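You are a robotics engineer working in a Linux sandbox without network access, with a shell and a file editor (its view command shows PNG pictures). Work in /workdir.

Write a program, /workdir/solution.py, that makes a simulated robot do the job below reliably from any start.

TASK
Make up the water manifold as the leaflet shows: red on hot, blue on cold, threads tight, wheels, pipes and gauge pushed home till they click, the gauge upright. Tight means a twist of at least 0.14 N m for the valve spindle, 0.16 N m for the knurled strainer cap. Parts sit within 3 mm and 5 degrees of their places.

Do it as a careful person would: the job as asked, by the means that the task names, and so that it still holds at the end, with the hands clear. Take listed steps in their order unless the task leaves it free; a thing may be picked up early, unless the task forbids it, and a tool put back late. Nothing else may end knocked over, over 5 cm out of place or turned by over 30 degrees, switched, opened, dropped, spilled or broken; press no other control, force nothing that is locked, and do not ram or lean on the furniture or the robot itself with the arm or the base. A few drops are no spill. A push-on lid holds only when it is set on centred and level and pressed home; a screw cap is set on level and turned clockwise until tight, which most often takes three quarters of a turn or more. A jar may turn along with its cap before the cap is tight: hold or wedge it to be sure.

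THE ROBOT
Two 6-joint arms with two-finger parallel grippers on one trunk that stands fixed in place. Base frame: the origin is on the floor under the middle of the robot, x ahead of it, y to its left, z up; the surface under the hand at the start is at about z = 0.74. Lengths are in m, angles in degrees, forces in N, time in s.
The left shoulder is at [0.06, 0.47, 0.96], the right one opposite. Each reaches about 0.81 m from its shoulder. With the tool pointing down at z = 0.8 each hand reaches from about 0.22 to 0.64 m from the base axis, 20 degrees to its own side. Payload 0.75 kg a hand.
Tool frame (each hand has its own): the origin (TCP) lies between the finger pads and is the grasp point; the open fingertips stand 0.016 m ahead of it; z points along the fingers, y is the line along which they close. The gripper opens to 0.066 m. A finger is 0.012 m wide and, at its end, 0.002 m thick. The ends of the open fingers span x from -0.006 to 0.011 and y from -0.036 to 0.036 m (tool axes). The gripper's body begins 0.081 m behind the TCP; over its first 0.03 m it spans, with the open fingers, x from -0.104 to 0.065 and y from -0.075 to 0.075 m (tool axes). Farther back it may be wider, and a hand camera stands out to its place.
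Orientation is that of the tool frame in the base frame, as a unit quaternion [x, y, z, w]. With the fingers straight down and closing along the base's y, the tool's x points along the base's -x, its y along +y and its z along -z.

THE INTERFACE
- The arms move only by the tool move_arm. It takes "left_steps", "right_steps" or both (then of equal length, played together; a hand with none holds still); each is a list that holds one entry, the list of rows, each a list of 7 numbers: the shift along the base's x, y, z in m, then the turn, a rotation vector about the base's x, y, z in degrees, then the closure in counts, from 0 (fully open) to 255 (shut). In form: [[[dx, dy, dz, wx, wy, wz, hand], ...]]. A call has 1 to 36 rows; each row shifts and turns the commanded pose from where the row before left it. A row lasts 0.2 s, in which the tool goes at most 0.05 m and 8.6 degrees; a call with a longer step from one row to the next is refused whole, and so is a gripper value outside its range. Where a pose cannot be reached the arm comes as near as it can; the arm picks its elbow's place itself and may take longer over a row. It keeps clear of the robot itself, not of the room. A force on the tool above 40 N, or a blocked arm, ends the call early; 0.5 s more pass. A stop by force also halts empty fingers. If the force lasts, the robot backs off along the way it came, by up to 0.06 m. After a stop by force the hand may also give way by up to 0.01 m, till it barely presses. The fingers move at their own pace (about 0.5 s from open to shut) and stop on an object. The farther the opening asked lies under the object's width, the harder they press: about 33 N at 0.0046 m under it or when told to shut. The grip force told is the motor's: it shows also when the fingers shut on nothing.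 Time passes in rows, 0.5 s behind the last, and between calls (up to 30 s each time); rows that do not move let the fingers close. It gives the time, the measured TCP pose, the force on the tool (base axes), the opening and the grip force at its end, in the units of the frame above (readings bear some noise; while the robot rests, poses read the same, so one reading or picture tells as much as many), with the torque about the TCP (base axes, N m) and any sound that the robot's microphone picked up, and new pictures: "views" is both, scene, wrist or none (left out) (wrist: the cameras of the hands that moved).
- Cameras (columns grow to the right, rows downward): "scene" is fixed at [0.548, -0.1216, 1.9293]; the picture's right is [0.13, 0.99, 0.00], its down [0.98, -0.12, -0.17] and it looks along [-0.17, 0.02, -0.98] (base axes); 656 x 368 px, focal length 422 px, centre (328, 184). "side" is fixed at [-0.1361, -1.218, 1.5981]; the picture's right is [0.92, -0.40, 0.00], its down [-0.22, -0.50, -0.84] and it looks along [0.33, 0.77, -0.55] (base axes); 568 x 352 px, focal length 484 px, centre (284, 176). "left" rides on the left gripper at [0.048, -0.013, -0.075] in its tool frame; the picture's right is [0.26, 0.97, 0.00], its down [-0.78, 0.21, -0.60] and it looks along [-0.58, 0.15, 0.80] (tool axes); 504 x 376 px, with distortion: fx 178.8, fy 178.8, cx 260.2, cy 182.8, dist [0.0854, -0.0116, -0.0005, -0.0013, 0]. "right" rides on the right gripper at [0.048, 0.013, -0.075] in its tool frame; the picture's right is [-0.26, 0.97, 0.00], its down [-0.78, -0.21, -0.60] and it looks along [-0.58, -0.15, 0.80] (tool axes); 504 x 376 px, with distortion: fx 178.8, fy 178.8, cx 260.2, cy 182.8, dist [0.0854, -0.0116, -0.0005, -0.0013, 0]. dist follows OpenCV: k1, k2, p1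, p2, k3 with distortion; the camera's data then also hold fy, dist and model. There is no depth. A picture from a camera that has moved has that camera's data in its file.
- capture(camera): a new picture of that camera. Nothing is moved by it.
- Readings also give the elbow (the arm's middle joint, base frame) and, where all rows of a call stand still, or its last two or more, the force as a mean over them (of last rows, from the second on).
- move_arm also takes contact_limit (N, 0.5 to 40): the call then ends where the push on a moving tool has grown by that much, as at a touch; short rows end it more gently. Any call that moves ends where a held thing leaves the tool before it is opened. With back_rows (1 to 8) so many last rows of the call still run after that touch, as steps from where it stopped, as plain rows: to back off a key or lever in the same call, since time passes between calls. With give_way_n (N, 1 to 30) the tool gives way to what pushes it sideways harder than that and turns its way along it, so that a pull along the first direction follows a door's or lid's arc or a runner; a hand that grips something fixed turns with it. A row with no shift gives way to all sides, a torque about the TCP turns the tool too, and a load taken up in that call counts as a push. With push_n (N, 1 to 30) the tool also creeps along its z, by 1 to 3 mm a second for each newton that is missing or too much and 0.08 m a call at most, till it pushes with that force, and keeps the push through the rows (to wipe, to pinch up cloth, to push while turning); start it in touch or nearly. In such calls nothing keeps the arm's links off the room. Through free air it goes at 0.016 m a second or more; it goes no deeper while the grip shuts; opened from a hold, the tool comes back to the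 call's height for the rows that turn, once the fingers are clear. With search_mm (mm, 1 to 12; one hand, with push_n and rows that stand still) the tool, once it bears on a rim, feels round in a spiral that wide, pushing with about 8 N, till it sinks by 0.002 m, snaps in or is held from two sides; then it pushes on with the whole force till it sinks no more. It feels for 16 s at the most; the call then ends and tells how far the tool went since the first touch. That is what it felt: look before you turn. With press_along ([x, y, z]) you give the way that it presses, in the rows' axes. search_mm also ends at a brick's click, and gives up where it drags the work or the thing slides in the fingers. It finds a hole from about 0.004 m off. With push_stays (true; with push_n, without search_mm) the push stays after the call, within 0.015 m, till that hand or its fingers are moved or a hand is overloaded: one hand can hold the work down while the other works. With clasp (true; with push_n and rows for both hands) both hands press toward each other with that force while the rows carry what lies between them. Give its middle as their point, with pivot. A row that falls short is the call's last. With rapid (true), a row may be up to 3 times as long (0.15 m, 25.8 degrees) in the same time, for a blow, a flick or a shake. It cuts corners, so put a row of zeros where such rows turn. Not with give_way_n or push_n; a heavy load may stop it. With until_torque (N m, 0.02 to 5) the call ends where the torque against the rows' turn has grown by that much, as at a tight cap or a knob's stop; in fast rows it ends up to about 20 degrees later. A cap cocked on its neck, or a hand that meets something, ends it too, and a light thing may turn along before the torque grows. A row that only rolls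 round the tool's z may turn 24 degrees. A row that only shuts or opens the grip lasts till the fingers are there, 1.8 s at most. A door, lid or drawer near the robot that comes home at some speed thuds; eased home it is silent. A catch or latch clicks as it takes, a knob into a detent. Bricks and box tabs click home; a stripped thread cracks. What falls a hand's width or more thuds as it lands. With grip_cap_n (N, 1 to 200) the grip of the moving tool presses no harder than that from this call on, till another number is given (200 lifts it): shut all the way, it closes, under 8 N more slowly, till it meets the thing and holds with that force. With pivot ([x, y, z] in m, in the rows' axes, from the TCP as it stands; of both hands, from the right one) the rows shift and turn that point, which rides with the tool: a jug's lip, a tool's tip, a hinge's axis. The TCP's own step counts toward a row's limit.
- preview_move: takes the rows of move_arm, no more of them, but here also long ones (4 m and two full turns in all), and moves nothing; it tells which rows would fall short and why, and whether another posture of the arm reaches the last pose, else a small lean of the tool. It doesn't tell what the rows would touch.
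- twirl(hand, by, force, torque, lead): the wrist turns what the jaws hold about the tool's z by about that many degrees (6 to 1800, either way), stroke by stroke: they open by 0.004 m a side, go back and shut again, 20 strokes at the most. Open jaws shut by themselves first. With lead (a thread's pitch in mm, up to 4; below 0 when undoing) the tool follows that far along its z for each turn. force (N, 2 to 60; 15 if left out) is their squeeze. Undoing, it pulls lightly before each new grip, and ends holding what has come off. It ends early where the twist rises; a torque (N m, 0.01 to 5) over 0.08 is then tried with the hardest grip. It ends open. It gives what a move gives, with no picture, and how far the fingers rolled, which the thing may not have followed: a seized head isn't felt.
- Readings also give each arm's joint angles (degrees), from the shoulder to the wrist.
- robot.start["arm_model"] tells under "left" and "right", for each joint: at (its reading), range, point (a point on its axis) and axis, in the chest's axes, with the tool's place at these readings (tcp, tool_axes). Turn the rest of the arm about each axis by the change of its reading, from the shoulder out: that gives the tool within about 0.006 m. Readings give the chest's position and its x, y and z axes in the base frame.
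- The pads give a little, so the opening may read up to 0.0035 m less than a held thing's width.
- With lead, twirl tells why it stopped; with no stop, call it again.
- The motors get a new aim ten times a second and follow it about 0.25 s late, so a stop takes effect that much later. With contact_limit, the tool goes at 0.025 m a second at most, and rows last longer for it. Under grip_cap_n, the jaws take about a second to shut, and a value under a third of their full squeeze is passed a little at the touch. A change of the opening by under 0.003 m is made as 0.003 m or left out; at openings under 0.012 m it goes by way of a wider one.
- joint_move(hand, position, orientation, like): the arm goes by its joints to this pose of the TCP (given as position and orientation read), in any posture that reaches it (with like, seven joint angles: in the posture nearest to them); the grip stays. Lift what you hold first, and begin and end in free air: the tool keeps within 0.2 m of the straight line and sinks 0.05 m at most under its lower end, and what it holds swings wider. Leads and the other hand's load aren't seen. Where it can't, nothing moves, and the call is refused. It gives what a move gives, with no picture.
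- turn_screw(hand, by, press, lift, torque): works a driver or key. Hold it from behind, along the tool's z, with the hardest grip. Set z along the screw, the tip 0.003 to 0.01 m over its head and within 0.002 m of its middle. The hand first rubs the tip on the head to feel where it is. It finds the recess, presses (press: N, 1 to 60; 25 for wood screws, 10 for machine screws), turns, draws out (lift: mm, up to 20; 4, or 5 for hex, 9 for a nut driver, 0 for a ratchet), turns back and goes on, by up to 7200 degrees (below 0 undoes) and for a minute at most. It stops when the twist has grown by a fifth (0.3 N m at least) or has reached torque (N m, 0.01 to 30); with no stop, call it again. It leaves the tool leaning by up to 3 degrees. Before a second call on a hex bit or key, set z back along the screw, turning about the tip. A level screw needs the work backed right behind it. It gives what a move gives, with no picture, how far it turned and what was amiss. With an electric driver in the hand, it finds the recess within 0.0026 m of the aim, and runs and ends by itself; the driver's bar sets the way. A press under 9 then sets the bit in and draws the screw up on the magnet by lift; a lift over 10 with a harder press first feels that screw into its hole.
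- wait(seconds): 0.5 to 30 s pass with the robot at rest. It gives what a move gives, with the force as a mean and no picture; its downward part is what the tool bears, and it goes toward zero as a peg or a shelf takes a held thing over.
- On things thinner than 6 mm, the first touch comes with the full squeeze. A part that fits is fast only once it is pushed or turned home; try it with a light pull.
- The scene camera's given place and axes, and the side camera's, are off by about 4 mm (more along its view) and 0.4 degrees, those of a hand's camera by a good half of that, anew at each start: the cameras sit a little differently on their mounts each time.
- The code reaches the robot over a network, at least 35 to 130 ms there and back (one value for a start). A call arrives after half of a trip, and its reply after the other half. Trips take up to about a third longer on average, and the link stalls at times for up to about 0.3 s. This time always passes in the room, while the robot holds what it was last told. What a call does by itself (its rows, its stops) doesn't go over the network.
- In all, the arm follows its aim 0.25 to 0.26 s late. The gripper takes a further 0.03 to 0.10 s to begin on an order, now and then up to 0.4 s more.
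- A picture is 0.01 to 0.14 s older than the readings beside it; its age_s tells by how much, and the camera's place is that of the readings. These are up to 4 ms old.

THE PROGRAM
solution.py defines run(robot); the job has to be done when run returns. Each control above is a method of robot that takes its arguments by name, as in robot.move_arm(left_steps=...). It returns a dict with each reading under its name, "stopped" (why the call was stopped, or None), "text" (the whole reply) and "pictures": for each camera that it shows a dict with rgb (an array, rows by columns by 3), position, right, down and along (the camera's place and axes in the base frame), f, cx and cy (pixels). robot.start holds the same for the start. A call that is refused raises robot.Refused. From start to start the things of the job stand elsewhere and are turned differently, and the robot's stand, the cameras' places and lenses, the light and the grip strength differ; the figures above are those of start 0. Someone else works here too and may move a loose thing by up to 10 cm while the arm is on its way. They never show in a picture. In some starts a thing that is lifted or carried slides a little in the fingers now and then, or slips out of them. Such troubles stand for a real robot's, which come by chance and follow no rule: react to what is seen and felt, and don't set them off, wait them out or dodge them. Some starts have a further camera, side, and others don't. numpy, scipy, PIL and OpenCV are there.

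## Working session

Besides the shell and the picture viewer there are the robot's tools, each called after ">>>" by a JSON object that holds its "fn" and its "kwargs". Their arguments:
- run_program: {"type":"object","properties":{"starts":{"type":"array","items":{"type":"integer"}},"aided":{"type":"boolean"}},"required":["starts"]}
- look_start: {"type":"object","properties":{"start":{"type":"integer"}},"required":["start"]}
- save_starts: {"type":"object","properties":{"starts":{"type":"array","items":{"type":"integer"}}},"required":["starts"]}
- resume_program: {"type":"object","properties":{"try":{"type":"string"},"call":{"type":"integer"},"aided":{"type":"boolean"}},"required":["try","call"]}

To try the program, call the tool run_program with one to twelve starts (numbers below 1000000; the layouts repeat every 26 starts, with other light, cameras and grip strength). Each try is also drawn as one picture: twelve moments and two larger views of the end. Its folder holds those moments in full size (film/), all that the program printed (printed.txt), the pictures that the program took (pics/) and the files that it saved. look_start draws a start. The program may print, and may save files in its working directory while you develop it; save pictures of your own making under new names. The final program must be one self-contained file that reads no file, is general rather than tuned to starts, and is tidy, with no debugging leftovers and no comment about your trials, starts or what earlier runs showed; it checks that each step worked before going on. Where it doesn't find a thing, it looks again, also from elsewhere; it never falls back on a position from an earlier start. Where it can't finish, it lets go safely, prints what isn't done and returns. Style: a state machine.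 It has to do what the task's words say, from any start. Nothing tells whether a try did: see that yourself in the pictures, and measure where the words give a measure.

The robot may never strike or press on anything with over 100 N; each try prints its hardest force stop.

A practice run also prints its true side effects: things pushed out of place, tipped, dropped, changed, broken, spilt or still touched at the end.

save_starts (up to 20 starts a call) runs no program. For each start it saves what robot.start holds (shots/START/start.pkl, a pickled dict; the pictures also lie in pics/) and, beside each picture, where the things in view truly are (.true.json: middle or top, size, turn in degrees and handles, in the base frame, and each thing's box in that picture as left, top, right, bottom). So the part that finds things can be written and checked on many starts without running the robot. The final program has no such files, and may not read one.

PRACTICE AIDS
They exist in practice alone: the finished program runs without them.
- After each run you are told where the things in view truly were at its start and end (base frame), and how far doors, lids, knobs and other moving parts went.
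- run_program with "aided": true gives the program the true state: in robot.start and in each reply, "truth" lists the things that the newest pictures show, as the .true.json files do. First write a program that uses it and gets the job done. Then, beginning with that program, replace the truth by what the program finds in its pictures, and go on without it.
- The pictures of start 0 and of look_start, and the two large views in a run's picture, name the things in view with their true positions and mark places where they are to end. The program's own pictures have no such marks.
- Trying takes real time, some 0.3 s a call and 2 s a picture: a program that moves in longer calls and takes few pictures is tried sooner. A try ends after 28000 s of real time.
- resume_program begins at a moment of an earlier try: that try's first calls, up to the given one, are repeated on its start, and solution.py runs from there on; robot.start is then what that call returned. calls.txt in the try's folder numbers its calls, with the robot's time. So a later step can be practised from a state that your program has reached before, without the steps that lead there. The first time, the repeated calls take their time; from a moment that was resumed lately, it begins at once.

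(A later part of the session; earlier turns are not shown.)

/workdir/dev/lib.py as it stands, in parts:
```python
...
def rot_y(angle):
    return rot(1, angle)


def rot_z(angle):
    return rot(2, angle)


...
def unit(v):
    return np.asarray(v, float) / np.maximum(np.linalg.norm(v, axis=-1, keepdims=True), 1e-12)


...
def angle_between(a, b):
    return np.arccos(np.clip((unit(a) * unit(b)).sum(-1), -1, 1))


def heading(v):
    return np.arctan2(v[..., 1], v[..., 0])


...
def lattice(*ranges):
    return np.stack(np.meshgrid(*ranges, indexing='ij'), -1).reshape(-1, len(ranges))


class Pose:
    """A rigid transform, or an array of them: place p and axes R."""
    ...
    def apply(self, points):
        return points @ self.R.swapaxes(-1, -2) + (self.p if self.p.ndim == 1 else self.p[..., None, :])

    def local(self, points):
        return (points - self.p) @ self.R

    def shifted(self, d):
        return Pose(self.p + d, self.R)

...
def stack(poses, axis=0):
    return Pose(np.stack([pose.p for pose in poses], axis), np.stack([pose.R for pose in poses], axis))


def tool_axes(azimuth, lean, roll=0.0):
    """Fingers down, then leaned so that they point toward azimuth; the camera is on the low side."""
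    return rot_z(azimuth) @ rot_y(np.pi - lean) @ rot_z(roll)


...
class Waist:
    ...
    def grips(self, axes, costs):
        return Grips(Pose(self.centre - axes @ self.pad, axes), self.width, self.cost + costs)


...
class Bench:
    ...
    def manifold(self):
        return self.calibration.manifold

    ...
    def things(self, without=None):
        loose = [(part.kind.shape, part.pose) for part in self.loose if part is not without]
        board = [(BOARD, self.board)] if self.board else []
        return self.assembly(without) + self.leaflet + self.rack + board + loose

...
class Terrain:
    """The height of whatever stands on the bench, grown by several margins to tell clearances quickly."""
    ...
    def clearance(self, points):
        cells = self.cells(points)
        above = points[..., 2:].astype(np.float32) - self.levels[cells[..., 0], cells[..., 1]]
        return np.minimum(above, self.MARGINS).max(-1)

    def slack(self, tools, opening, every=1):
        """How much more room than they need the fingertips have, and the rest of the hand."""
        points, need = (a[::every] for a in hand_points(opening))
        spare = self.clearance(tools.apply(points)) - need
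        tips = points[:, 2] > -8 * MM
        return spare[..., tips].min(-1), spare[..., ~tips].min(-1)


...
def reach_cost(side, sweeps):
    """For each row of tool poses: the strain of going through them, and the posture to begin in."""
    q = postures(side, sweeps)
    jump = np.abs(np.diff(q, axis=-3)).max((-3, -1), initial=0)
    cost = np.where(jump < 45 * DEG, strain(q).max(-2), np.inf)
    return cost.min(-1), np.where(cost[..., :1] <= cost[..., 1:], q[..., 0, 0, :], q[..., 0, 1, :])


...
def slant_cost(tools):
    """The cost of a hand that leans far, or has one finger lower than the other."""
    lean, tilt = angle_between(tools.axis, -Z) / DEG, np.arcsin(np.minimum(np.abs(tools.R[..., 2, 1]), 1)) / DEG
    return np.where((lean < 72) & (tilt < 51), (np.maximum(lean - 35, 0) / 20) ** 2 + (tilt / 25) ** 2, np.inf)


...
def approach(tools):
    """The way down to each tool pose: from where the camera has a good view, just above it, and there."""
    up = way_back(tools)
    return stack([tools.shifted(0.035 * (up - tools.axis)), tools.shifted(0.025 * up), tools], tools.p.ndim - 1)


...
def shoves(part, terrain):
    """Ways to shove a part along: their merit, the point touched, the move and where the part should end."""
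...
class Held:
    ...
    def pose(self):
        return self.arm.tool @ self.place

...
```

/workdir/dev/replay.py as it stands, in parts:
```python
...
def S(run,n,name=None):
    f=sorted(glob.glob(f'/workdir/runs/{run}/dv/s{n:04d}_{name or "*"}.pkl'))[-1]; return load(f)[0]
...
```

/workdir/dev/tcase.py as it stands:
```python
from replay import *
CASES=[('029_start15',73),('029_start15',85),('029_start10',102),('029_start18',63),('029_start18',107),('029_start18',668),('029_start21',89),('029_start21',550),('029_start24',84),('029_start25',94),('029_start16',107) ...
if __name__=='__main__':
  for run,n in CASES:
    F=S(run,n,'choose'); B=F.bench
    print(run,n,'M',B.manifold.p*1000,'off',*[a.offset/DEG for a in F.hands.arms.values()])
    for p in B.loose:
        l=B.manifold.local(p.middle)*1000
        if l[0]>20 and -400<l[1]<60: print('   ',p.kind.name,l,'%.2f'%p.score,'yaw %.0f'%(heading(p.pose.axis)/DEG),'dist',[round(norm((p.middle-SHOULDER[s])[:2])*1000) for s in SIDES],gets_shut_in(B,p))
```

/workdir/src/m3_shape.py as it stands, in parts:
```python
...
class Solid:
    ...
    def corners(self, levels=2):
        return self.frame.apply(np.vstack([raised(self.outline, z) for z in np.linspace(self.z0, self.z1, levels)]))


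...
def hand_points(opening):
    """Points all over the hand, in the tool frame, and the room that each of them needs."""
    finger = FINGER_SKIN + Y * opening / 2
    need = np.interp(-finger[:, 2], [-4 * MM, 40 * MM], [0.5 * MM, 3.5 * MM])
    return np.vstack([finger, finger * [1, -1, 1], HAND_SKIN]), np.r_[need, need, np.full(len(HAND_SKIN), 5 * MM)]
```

```bash
cd /workdir/dev; export OMP_NUM_THREADS=1; cat > tcase4.py <<'EOF'
from tcase import *
import sys
def analyse(B,part):
    terrain,crowded=Terrain(B.things(part)),Terrain(B.things())
    heights = part.pose.apply(part.kind.shape.corners)[:, 2]; foot=heights.min()
    axes = tool_axes(*np.radians(lattice(range(-120, 121, 10), range(0, 61, 4), range(0, 360, 15))).T)
    points = hand_points(0.0)[0]
    tips = points[points[:, 2] > -8 * MM] @ axes.swapaxes(1, 2)
    low = tips[..., 2].min(1)
    touching = (tips[..., 2] < low[:, None] + 12 * MM)[..., None]
    centres = (tips * touching).sum(1) / touching.sum(1) * [1, 1, 0]
    for merit,touch,move,end in sorted(shoves(part, terrain), key=lambda o: -o[0])[:14]:
        way = unit(move)
        front = np.where(touching[..., 0], (tips - centres[:, None]) @ way, 0).max(1)
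        at = Pose(np.r_[touch[:2], foot + 7 * MM] - centres - low[:, None] * Z - front[:, None] * way, axes)
        down = approach(at.shifted(-way * 7 * MM)); along = stack([at.shifted(move + Z * 0.025), at.shifted(move), at.shifted(move / 2)], 1)
        s='%.1f %s'%(merit*1000,(move[:2]*1000).round())
        for side in SIDES:
            c0=reach_cost(side,stack([down[:,2],along[:,1]],1))[0]+slant_cost(at); c=reach_cost(side, stack([down[:, 0], down[:, 2], along[:, 1], along[:, 0]], 1))[0]+slant_cost(at)
            k=np.flatnonzero(np.isfinite(c0))
            if not len(k): continue
            Sx=np.array([g.slack(sw[k,i],0,2) for g,sw,i in((crowded,down,0),(crowded,down,1),(crowded,down,2),(terrain,along,2),(terrain,along,1))])*1000
            j=Sx.min((0,1)).argmax()
            s+=' | %s %d/%d L%.0f t%s r%s'%(side[0],np.isfinite(c).sum(),len(k),angle_between(axes[k[j]][:,2],-Z)/DEG,Sx[:,0,j].round(),Sx[:,1,j].round())
        print('   ',s)
for run,n in [CASES[int(i)] for i in sys.argv[1:]]:
    F=S(run,n,'choose'); B=F.bench
    for p in list(B.loose):
        l=B.manifold.local(p.middle)*1000
        if l[0]>20 and -400<l[1]<0:
            print(run,n,p.kind.name,l,'yaw %.0f'%(heading(p.pose.axis)/DEG)); analyse(B,p)
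EOF
python tcase4.py 1 8 9
```

```text
029_start15 85 red wheel [102.09 -83.61  11.71] yaw 104
    -165.5 [-12.  43.]
    -167.4 [-22.  39.]
    -171.4 [-32.  32.]
    -172.8 [-6. 21.]
    -172.9 [-11.  19.]
    -172.9 [ 0. 45.]
    -175.3 [-12. -43.] | l 25/25 L56 t[23. 12.  7.  8.  8.] r[ -0.  -5. -27. -31. -36.]
    -176.8 [-16.  16.]
    -177.3 [-19.  11.]
    -178.2 [ 0. 22.]
    -178.9 [12. 43.]
    -179.7 [ -0. -45.]
    -180.0 [ 6. 21.]
    -181.1 [23. 39.] | l 31/48 L56 t[23. 15.  7.  8.  8.] r[-16. -26. -43. -28. -34.]
029_start24 84 red wheel [  64.81 -159.76   11.11] yaw 138
    -169.4 [ 12. -43.] | r 262/268 L44 t[-15.   3.   3.   8.   8.] r[  1. -18. -28. -29. -20.]
    -178.8 [ -0. -45.] | r 15/15 L56 t[20. 13.  7.  7.  7.] r[ -6. -11. -47. -42. -47.]
    -183.2 [ 23. -39.] | r 478/495 L36 t[-3.  7.  3.  7.  7.] r[  5.  -8. -15. -16.  -7.]
    -185.7 [ 19. -11.] | r 691/710 L36 t[-0.  3.  4.  7.  7.] r[ 12.  -9. -20. -22. -16.]
    -191.3 [ -0. -22.] | r 48/49 L52 t[-13.  13.   3.   7.   7.] r[-11. -34. -45. -37. -30.]
    -191.4 [ 16. -16.] | r 667/700 L36 t[-6.  3.  4.  7.  7.] r[  6. -13. -21. -15. -16.]
    -192.7 [ 32. -32.] | r 572/622 L36 t[-11.   1.   4.   7.   7.] r[  6. -15. -22. -14. -16.]
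    -192.9 [ 11. -19.] | r 489/501 L36 t[-3.  7.  3.  7.  7.] r[  5.  -8. -15. -11. -16.]
    -195.7 [  6. -21.] | r 276/282 L44 t[-13.   7.   3.   7.   7.] r[ -3. -28. -20. -11. -29.]
    -199.8 [21. -6.] | r 693/714 L36 t[-4. -1.  3.  7.  7.] r[  9. -10. -23. -16. -19.]
    -206.5 [ 0. 45.] | r 337/348 L40 t[ 1. 10.  4.  7.  7.] r[  5.  -4. -20. -20. -21.]
    -210.0 [ 0. 22.] | r 695/717 L40 t[23. 14.  7.  7.  7.] r[ 3. -1. -3. -4. -3.]
    -212.2 [19. 11.] | r 728/740 L40 t[-14. -10.   3.   8.   8.] r[  4. -18. -20.  -5. -11.]
    -212.5 [22.  0.] | r 719/741 L36 t[ -3. -13.   1.   6.   7.] r[  5. -23. -24.  -7.  -8.]
029_start25 94 spindle [  72.42 -282.55   12.31] yaw 28
    -163.3 [ -0. -45.] | r 943/951 L32 t[23.  8.  5.  5.  5.] r[14.  3. -3. -4. -5.]
    -164.9 [-11. -19.] | r 423/427 L36 t[23. 14.  3.  5.  5.] r[ 13.  -1. -12.  -3.  -3.]
    -167.1 [ -6. -21.] | r 740/743 L32 t[23. 14.  1.  5.  5.] r[14.  5. -6. -3. -3.]
    -168.2 [ -0. -22.] | r 945/954 L32 t[13.  8.  3.  5.  5.] r[ 8.  5. -3. -3. -3.]
    -168.2 [-16. -16.] | r 151/165 L52 t[23. 14.  5.  5.  5.] r[  5.  -1. -25. -27. -36.]
    -168.3 [-11. -19.] | r 255/261 L40 t[23. 14.  5.  5.  5.] r[ 19.  -1.  -6. -21. -21.]
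    -169.2 [-19. -11.] | r 536/536 L36 t[23. 14.  1.  5.  5.] r[19. -1. -3. -3. -5.]
    -170.5 [-21.  -6.] | r 596/601 L44 t[23.  8.  4.  5.  5.] r[ 14.  -1. -12.  -5.  -9.]
    -170.7 [  6. -21.] | r 1188/1201 L28 t[7. 8. 3. 5. 5.] r[11.  5. -0. -1. -1.]
    -170.7 [ 12. -43.] | r 1182/1194 L28 t[23.  8.  5.  5.  5.] r[15.  2. -3. -1. -1.]
    -172.3 [ 11. -19.] | r 1345/1352 L28 t[6. 9. 3. 5. 5.] r[11.  5.  1. -1. -1.]
    -173.2 [ 16. -16.] | r 1224/1229 L28 t[ 6. 12.  3.  5.  5.] r[11.  5.  1. -1. -1.]
    -173.5 [ 6. 21.] | r 1738/1757 L32 t[13. 14.  5.  5.  5.] r[11.  1. -3. -5. -5.]
    -173.6 [-11. -19.] | r 649/649 L36 t[23. 14.  1.  5.  5.] r[14. -1. -7. -3. -3.]
```

```bash
cd /workdir/dev; export OMP_NUM_THREADS=1; cat > tcase5.py <<'EOF'
from tcase import *
import sys
def analyse(B,part):
    terrain,crowded=Terrain(B.things(part)),Terrain(B.things())
    foot=part.pose.apply(part.kind.shape.corners)[:, 2].min()
    az,lean,spin=np.radians(lattice(range(0,360,30),range(0,31,10),range(0,360,10))).T
    axes=rot_z(az)@rot_y(lean)@rot_z(spin-az)
    for merit,touch,move,end in sorted(shoves(part, terrain), key=lambda o: -o[0])[:5]:
        way = unit(move)
        at=Pose(np.r_[touch[:2],foot+12*MM]-way*7.5*MM,axes)@Pose(-Z*6*MM)
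        st=stack([at.shifted(-way*8*MM+Z*.035),at.shifted(-way*8*MM),at.shifted(move/2),at.shifted(move)],1)
        body=np.vstack([s.corners(8) for s in PIPE.solids]); body=body[body[:,2]>0]
        own=terrain.clearance(st.apply(body)).min((1,2))
        s='%.1f %s'%(merit*1000,(move[:2]*1000).round())
        for roll in(0,180):
          for al in (45,55,70,90):
            g=PIPES['red'].waist.grips(tool_axes(0,al*DEG,roll*DEG),0).grasps; tools=st@g; b=(-99,'')
            for side in SIDES:
                c=reach_cost(side,tools)[0]; k=np.flatnonzero(np.isfinite(c)&(own>1.9*MM))
                if not len(k): continue
                r=np.min([np.min(crowded.slack(tools[k,i],.02,2),0) for i in(1,2,3)],0)*1000; j=(r-c[k]).argmax()
                b=max(b,(r[j]-c[k[j]],'%s r%.0f c%.0f'%(side[0],r[j],c[k[j]])))
            s+=' |%d/%d %s'%(roll,al,b[1])
        print('   ',s,flush=True)
for run,n in [CASES[int(i)] for i in sys.argv[1:]]:
    F=S(run,n,'choose'); B=F.bench
    for p in list(B.loose):
        l=B.manifold.local(p.middle)*1000
        if l[0]>20 and -400<l[1]<0:
            print(run,n,p.kind.name,l,'yaw %.0f'%(heading(p.pose.axis)/DEG)); analyse(B,p)
EOF
(python tcase5.py 1 2 4 > /tmp/o1 2>&1 &) ; python tcase5.py 6 8 9 ; sleep 8; cat /tmp/o1
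```

```text
029_start21 89 spindle [ 41.57 -63.96  14.4 ] yaw -71
    -139.1 [39. 22.] |0/45  |0/55  |0/70  |0/90  |180/45  |180/55  |180/70  |180/90 
    -141.3 [23. 39.] |0/45 l r19 c0 |0/55 l r19 c0 |0/70 l r19 c0 |0/90 l r4 c1 |180/45 l r19 c0 |180/55 l r19 c0 |180/70 l r19 c0 |180/90 l r6 c0
    -141.3 [43. 12.] |0/45  |0/55  |0/70  |0/90  |180/45  |180/55  |180/70  |180/90 
    -141.6 [32. 32.] |0/45 l r19 c2 |0/55 l r19 c0 |0/70 l r19 c0 |0/90 l r-4 c0 |180/45 l r19 c2 |180/55 l r19 c0 |180/70 l r19 c0 |180/90 l r3 c0
    -142.5 [12. 43.] |0/45 l r19 c0 |0/55 l r19 c0 |0/70 l r19 c0 |0/90 l r9 c1 |180/45 l r19 c0 |180/55 l r19 c0 |180/70 l r19 c0 |180/90 l r9 c0
029_start21 89 spindle [  40.12 -221.63   12.14] yaw -7
    -166.9 [ -0. -45.] |0/45 r r19 c0 |0/55 r r19 c0 |0/70 r r18 c1 |0/90 r r3 c0 |180/45 r r19 c0 |180/55 r r19 c0 |180/70 r r19 c2 |180/90 r r8 c0
    -167.3 [ 12. -43.] |0/45 r r19 c0 |0/55 r r19 c0 |0/70 r r18 c1 |0/90 r r-1 c0 |180/45 r r19 c1 |180/55 r r18 c0 |180/70 r r19 c1 |180/90 r r6 c0
    -169.5 [ 23. -39.] |0/45 r r19 c1 |0/55 r r19 c1 |0/70 r r19 c1 |0/90 l r-4 c0 |180/45 r r19 c2 |180/55 r r19 c0 |180/70 r r18 c1 |180/90 r r5 c0
    -169.9 [ 39. -23.] |0/45  |0/55  |0/70  |0/90  |180/45  |180/55  |180/70  |180/90 
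    -170.0 [-12. -43.] |0/45 r r19 c0 |0/55 r r19 c0 |0/70 l r19 c3 |0/90 r r1 c0 |180/45 r r19 c0 |180/55 r r19 c0 |180/70 r r19 c1 |180/90 r r6 c1
029_start24 84 red wheel [  64.81 -159.76   11.11] yaw 138
    -169.4 [ 12. -43.] |0/45 r r19 c0 |0/55 r r19 c0 |0/70 r r18 c3 |0/90 r r-3 c6 |180/45 r r19 c0 |180/55 r r19 c0 |180/70 r r18 c1 |180/90 r r-8 c3
    -178.8 [ -0. -45.] |0/45 r r19 c0 |0/55 r r19 c1 |0/70 r r16 c4 |0/90 r r-11 c4 |180/45 r r19 c0 |180/55 r r19 c1 |180/70 r r17 c1 |180/90 r r-8 c2
    -183.2 [ 23. -39.] |0/45 r r19 c0 |0/55 r r19 c0 |0/70 r r19 c2 |0/90 r r-3 c2 |180/45 r r19 c0 |180/55 r r19 c0 |180/70 r r18 c1 |180/90 r r-15 c1
    -185.7 [ 19. -11.] |0/45 r r19 c0 |0/55 r r19 c0 |0/70 r r18 c1 |0/90 r r-5 c0 |180/45 r r19 c1 |180/55 r r19 c0 |180/70 r r19 c1 |180/90 r r-0 c0
    -191.3 [ -0. -22.] |0/45 r r19 c0 |0/55 r r19 c1 |0/70 r r16 c4 |0/90 r r-13 c1 |180/45 r r19 c0 |180/55 r r19 c0 |180/70 r r17 c1 |180/90 r r-8 c2
029_start25 94 spindle [  72.42 -282.55   12.31] yaw 28
    -163.3 [ -0. -45.] |0/45 r r19 c0 |0/55 r r19 c0 |0/70 r r12 c3 |0/90 r r-3 c2 |180/45 r r19 c0 |180/55 r r19 c0 |180/70 r r18 c1 |180/90 r r-1 c0
    -164.9 [-11. -19.] |0/45 r r19 c0 |0/55 r r19 c1 |0/70 r r9 c2 |0/90 r r-6 c1 |180/45 r r19 c0 |180/55 r r19 c0 |180/70 r r16 c1 |180/90 r r-1 c0
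    -167.1 [ -6. -21.] |0/45 r r19 c0 |0/55 r r19 c0 |0/70 r r9 c1 |0/90 r r-10 c1 |180/45 r r19 c0 |180/55 r r19 c0 |180/70 r r19 c1 |180/90 r r5 c0
    -168.2 [ -0. -22.] |0/45 r r19 c0 |0/55 r r19 c0 |0/70 r r14 c3 |0/90 r r-3 c2 |180/45 r r19 c0 |180/55 r r19 c0 |180/70 r r19 c1 |180/90 r r9 c1
    -168.2 [-16. -16.] |0/45 r r19 c1 |0/55 r r19 c2 |0/70 r r10 c4 |0/90 r r-1 c4 |180/45 r r19 c0 |180/55 r r19 c0 |180/70 r r9 c0 |180/90 r r-5 c0
029_start15 85 red wheel [102.09 -83.61  11.71] yaw 104
    -165.5 [-12.  43.] |0/45 r r19 c1 |0/55 r r19 c3 |0/70 l r9 c1 |0/90 r r3 c5 |180/45 r r19 c1 |180/55 r r19 c3 |180/70 l r12 c5 |180/90 l r-47 c4
    -167.4 [-22.  39.] |0/45 r r19 c1 |0/55 r r19 c1 |0/70 r r9 c1 |0/90 r r1 c3 |180/45 r r19 c1 |180/55 r r19 c1 |180/70 r r10 c5 |180/90 r r-57 c2
    -171.4 [-32.  32.] |0/45 r r19 c1 |0/55 r r18 c2 |0/70 r r3 c0 |0/90 r r3 c6 |180/45 r r17 c0 |180/55 r r14 c3 |180/70 r r3 c3 |180/90 r r-66 c4
    -172.8 [-6. 21.] |0/45 r r19 c0 |0/55 r r19 c1 |0/70 r r19 c1 |0/90 r r9 c2 |180/45 r r19 c0 |180/55 r r19 c1 |180/70 r r9 c1 |180/90 r r-10 c3
    -172.9 [-11.  19.] |0/45 r r19 c0 |0/55 r r19 c1 |0/70 r r19 c1 |0/90 r r9 c3 |180/45 r r19 c0 |180/55 r r19 c1 |180/70 r r10 c1 |180/90 r r-10 c4
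029_start10 102 spindle [  35.47 -206.75   14.32] yaw 89
    -156.8 [ 39. -23.] |0/45  |0/55  |0/70  |0/90  |180/45  |180/55  |180/70  |180/90 
    -157.8 [ 32. -32.] |0/45  |0/55  |0/70  |0/90  |180/45  |180/55  |180/70  |180/90 
    -161.6 [ 43. -12.] |0/45  |0/55  |0/70  |0/90  |180/45  |180/55  |180/70  |180/90 
    -161.9 [45.  0.] |0/45  |0/55  |0/70  |0/90  |180/45  |180/55  |180/70  |180/90 
    -163.2 [ 12. -43.] |0/45 r r19 c0 |0/55 r r19 c0 |0/70 r r19 c0 |0/90 r r4 c0 |180/45 r r19 c0 |180/55 r r19 c0 |180/70 r r19 c0 |180/90 r r7 c1
029_start18 107 spindle [  66.33 -268.76   11.92] yaw -66
    -155.1 [ 12. -43.] |0/45 r r19 c0 |0/55 r r19 c0 |0/70 r r13 c3 |0/90 r r-5 c1 |180/45 r r19 c0 |180/55 r r19 c0 |180/70 r r19 c0 |180/90 r r3 c0
    -159.5 [ -0. -45.] |0/45 r r19 c0 |0/55 r r19 c0 |0/70 r r14 c4 |0/90 r r-8 c1 |180/45 r r19 c0 |180/55 r r19 c0 |180/70 r r19 c1 |180/90 r r-1 c0
    -159.9 [ 23. -39.] |0/45 r r19 c0 |0/55 r r19 c0 |0/70 r r19 c4 |0/90 r r-1 c4 |180/45 r r19 c0 |180/55 r r19 c0 |180/70 r r18 c0 |180/90 r r7 c0
    -161.8 [ 32. -32.] |0/45 r r19 c0 |0/55 r r19 c0 |0/70 r r18 c0 |0/90 r r-5 c0 |180/45 r r19 c0 |180/55 r r19 c0 |180/70 r r18 c0 |180/90 r r8 c0
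    -165.1 [  6. -21.] |0/45 r r19 c0 |0/55 r r19 c0 |0/70 r r17 c0 |0/90 r r-1 c1 |180/45 r r19 c0 |180/55 r r19 c0 |180/70 r r19 c0 |180/90 r r9 c0
```

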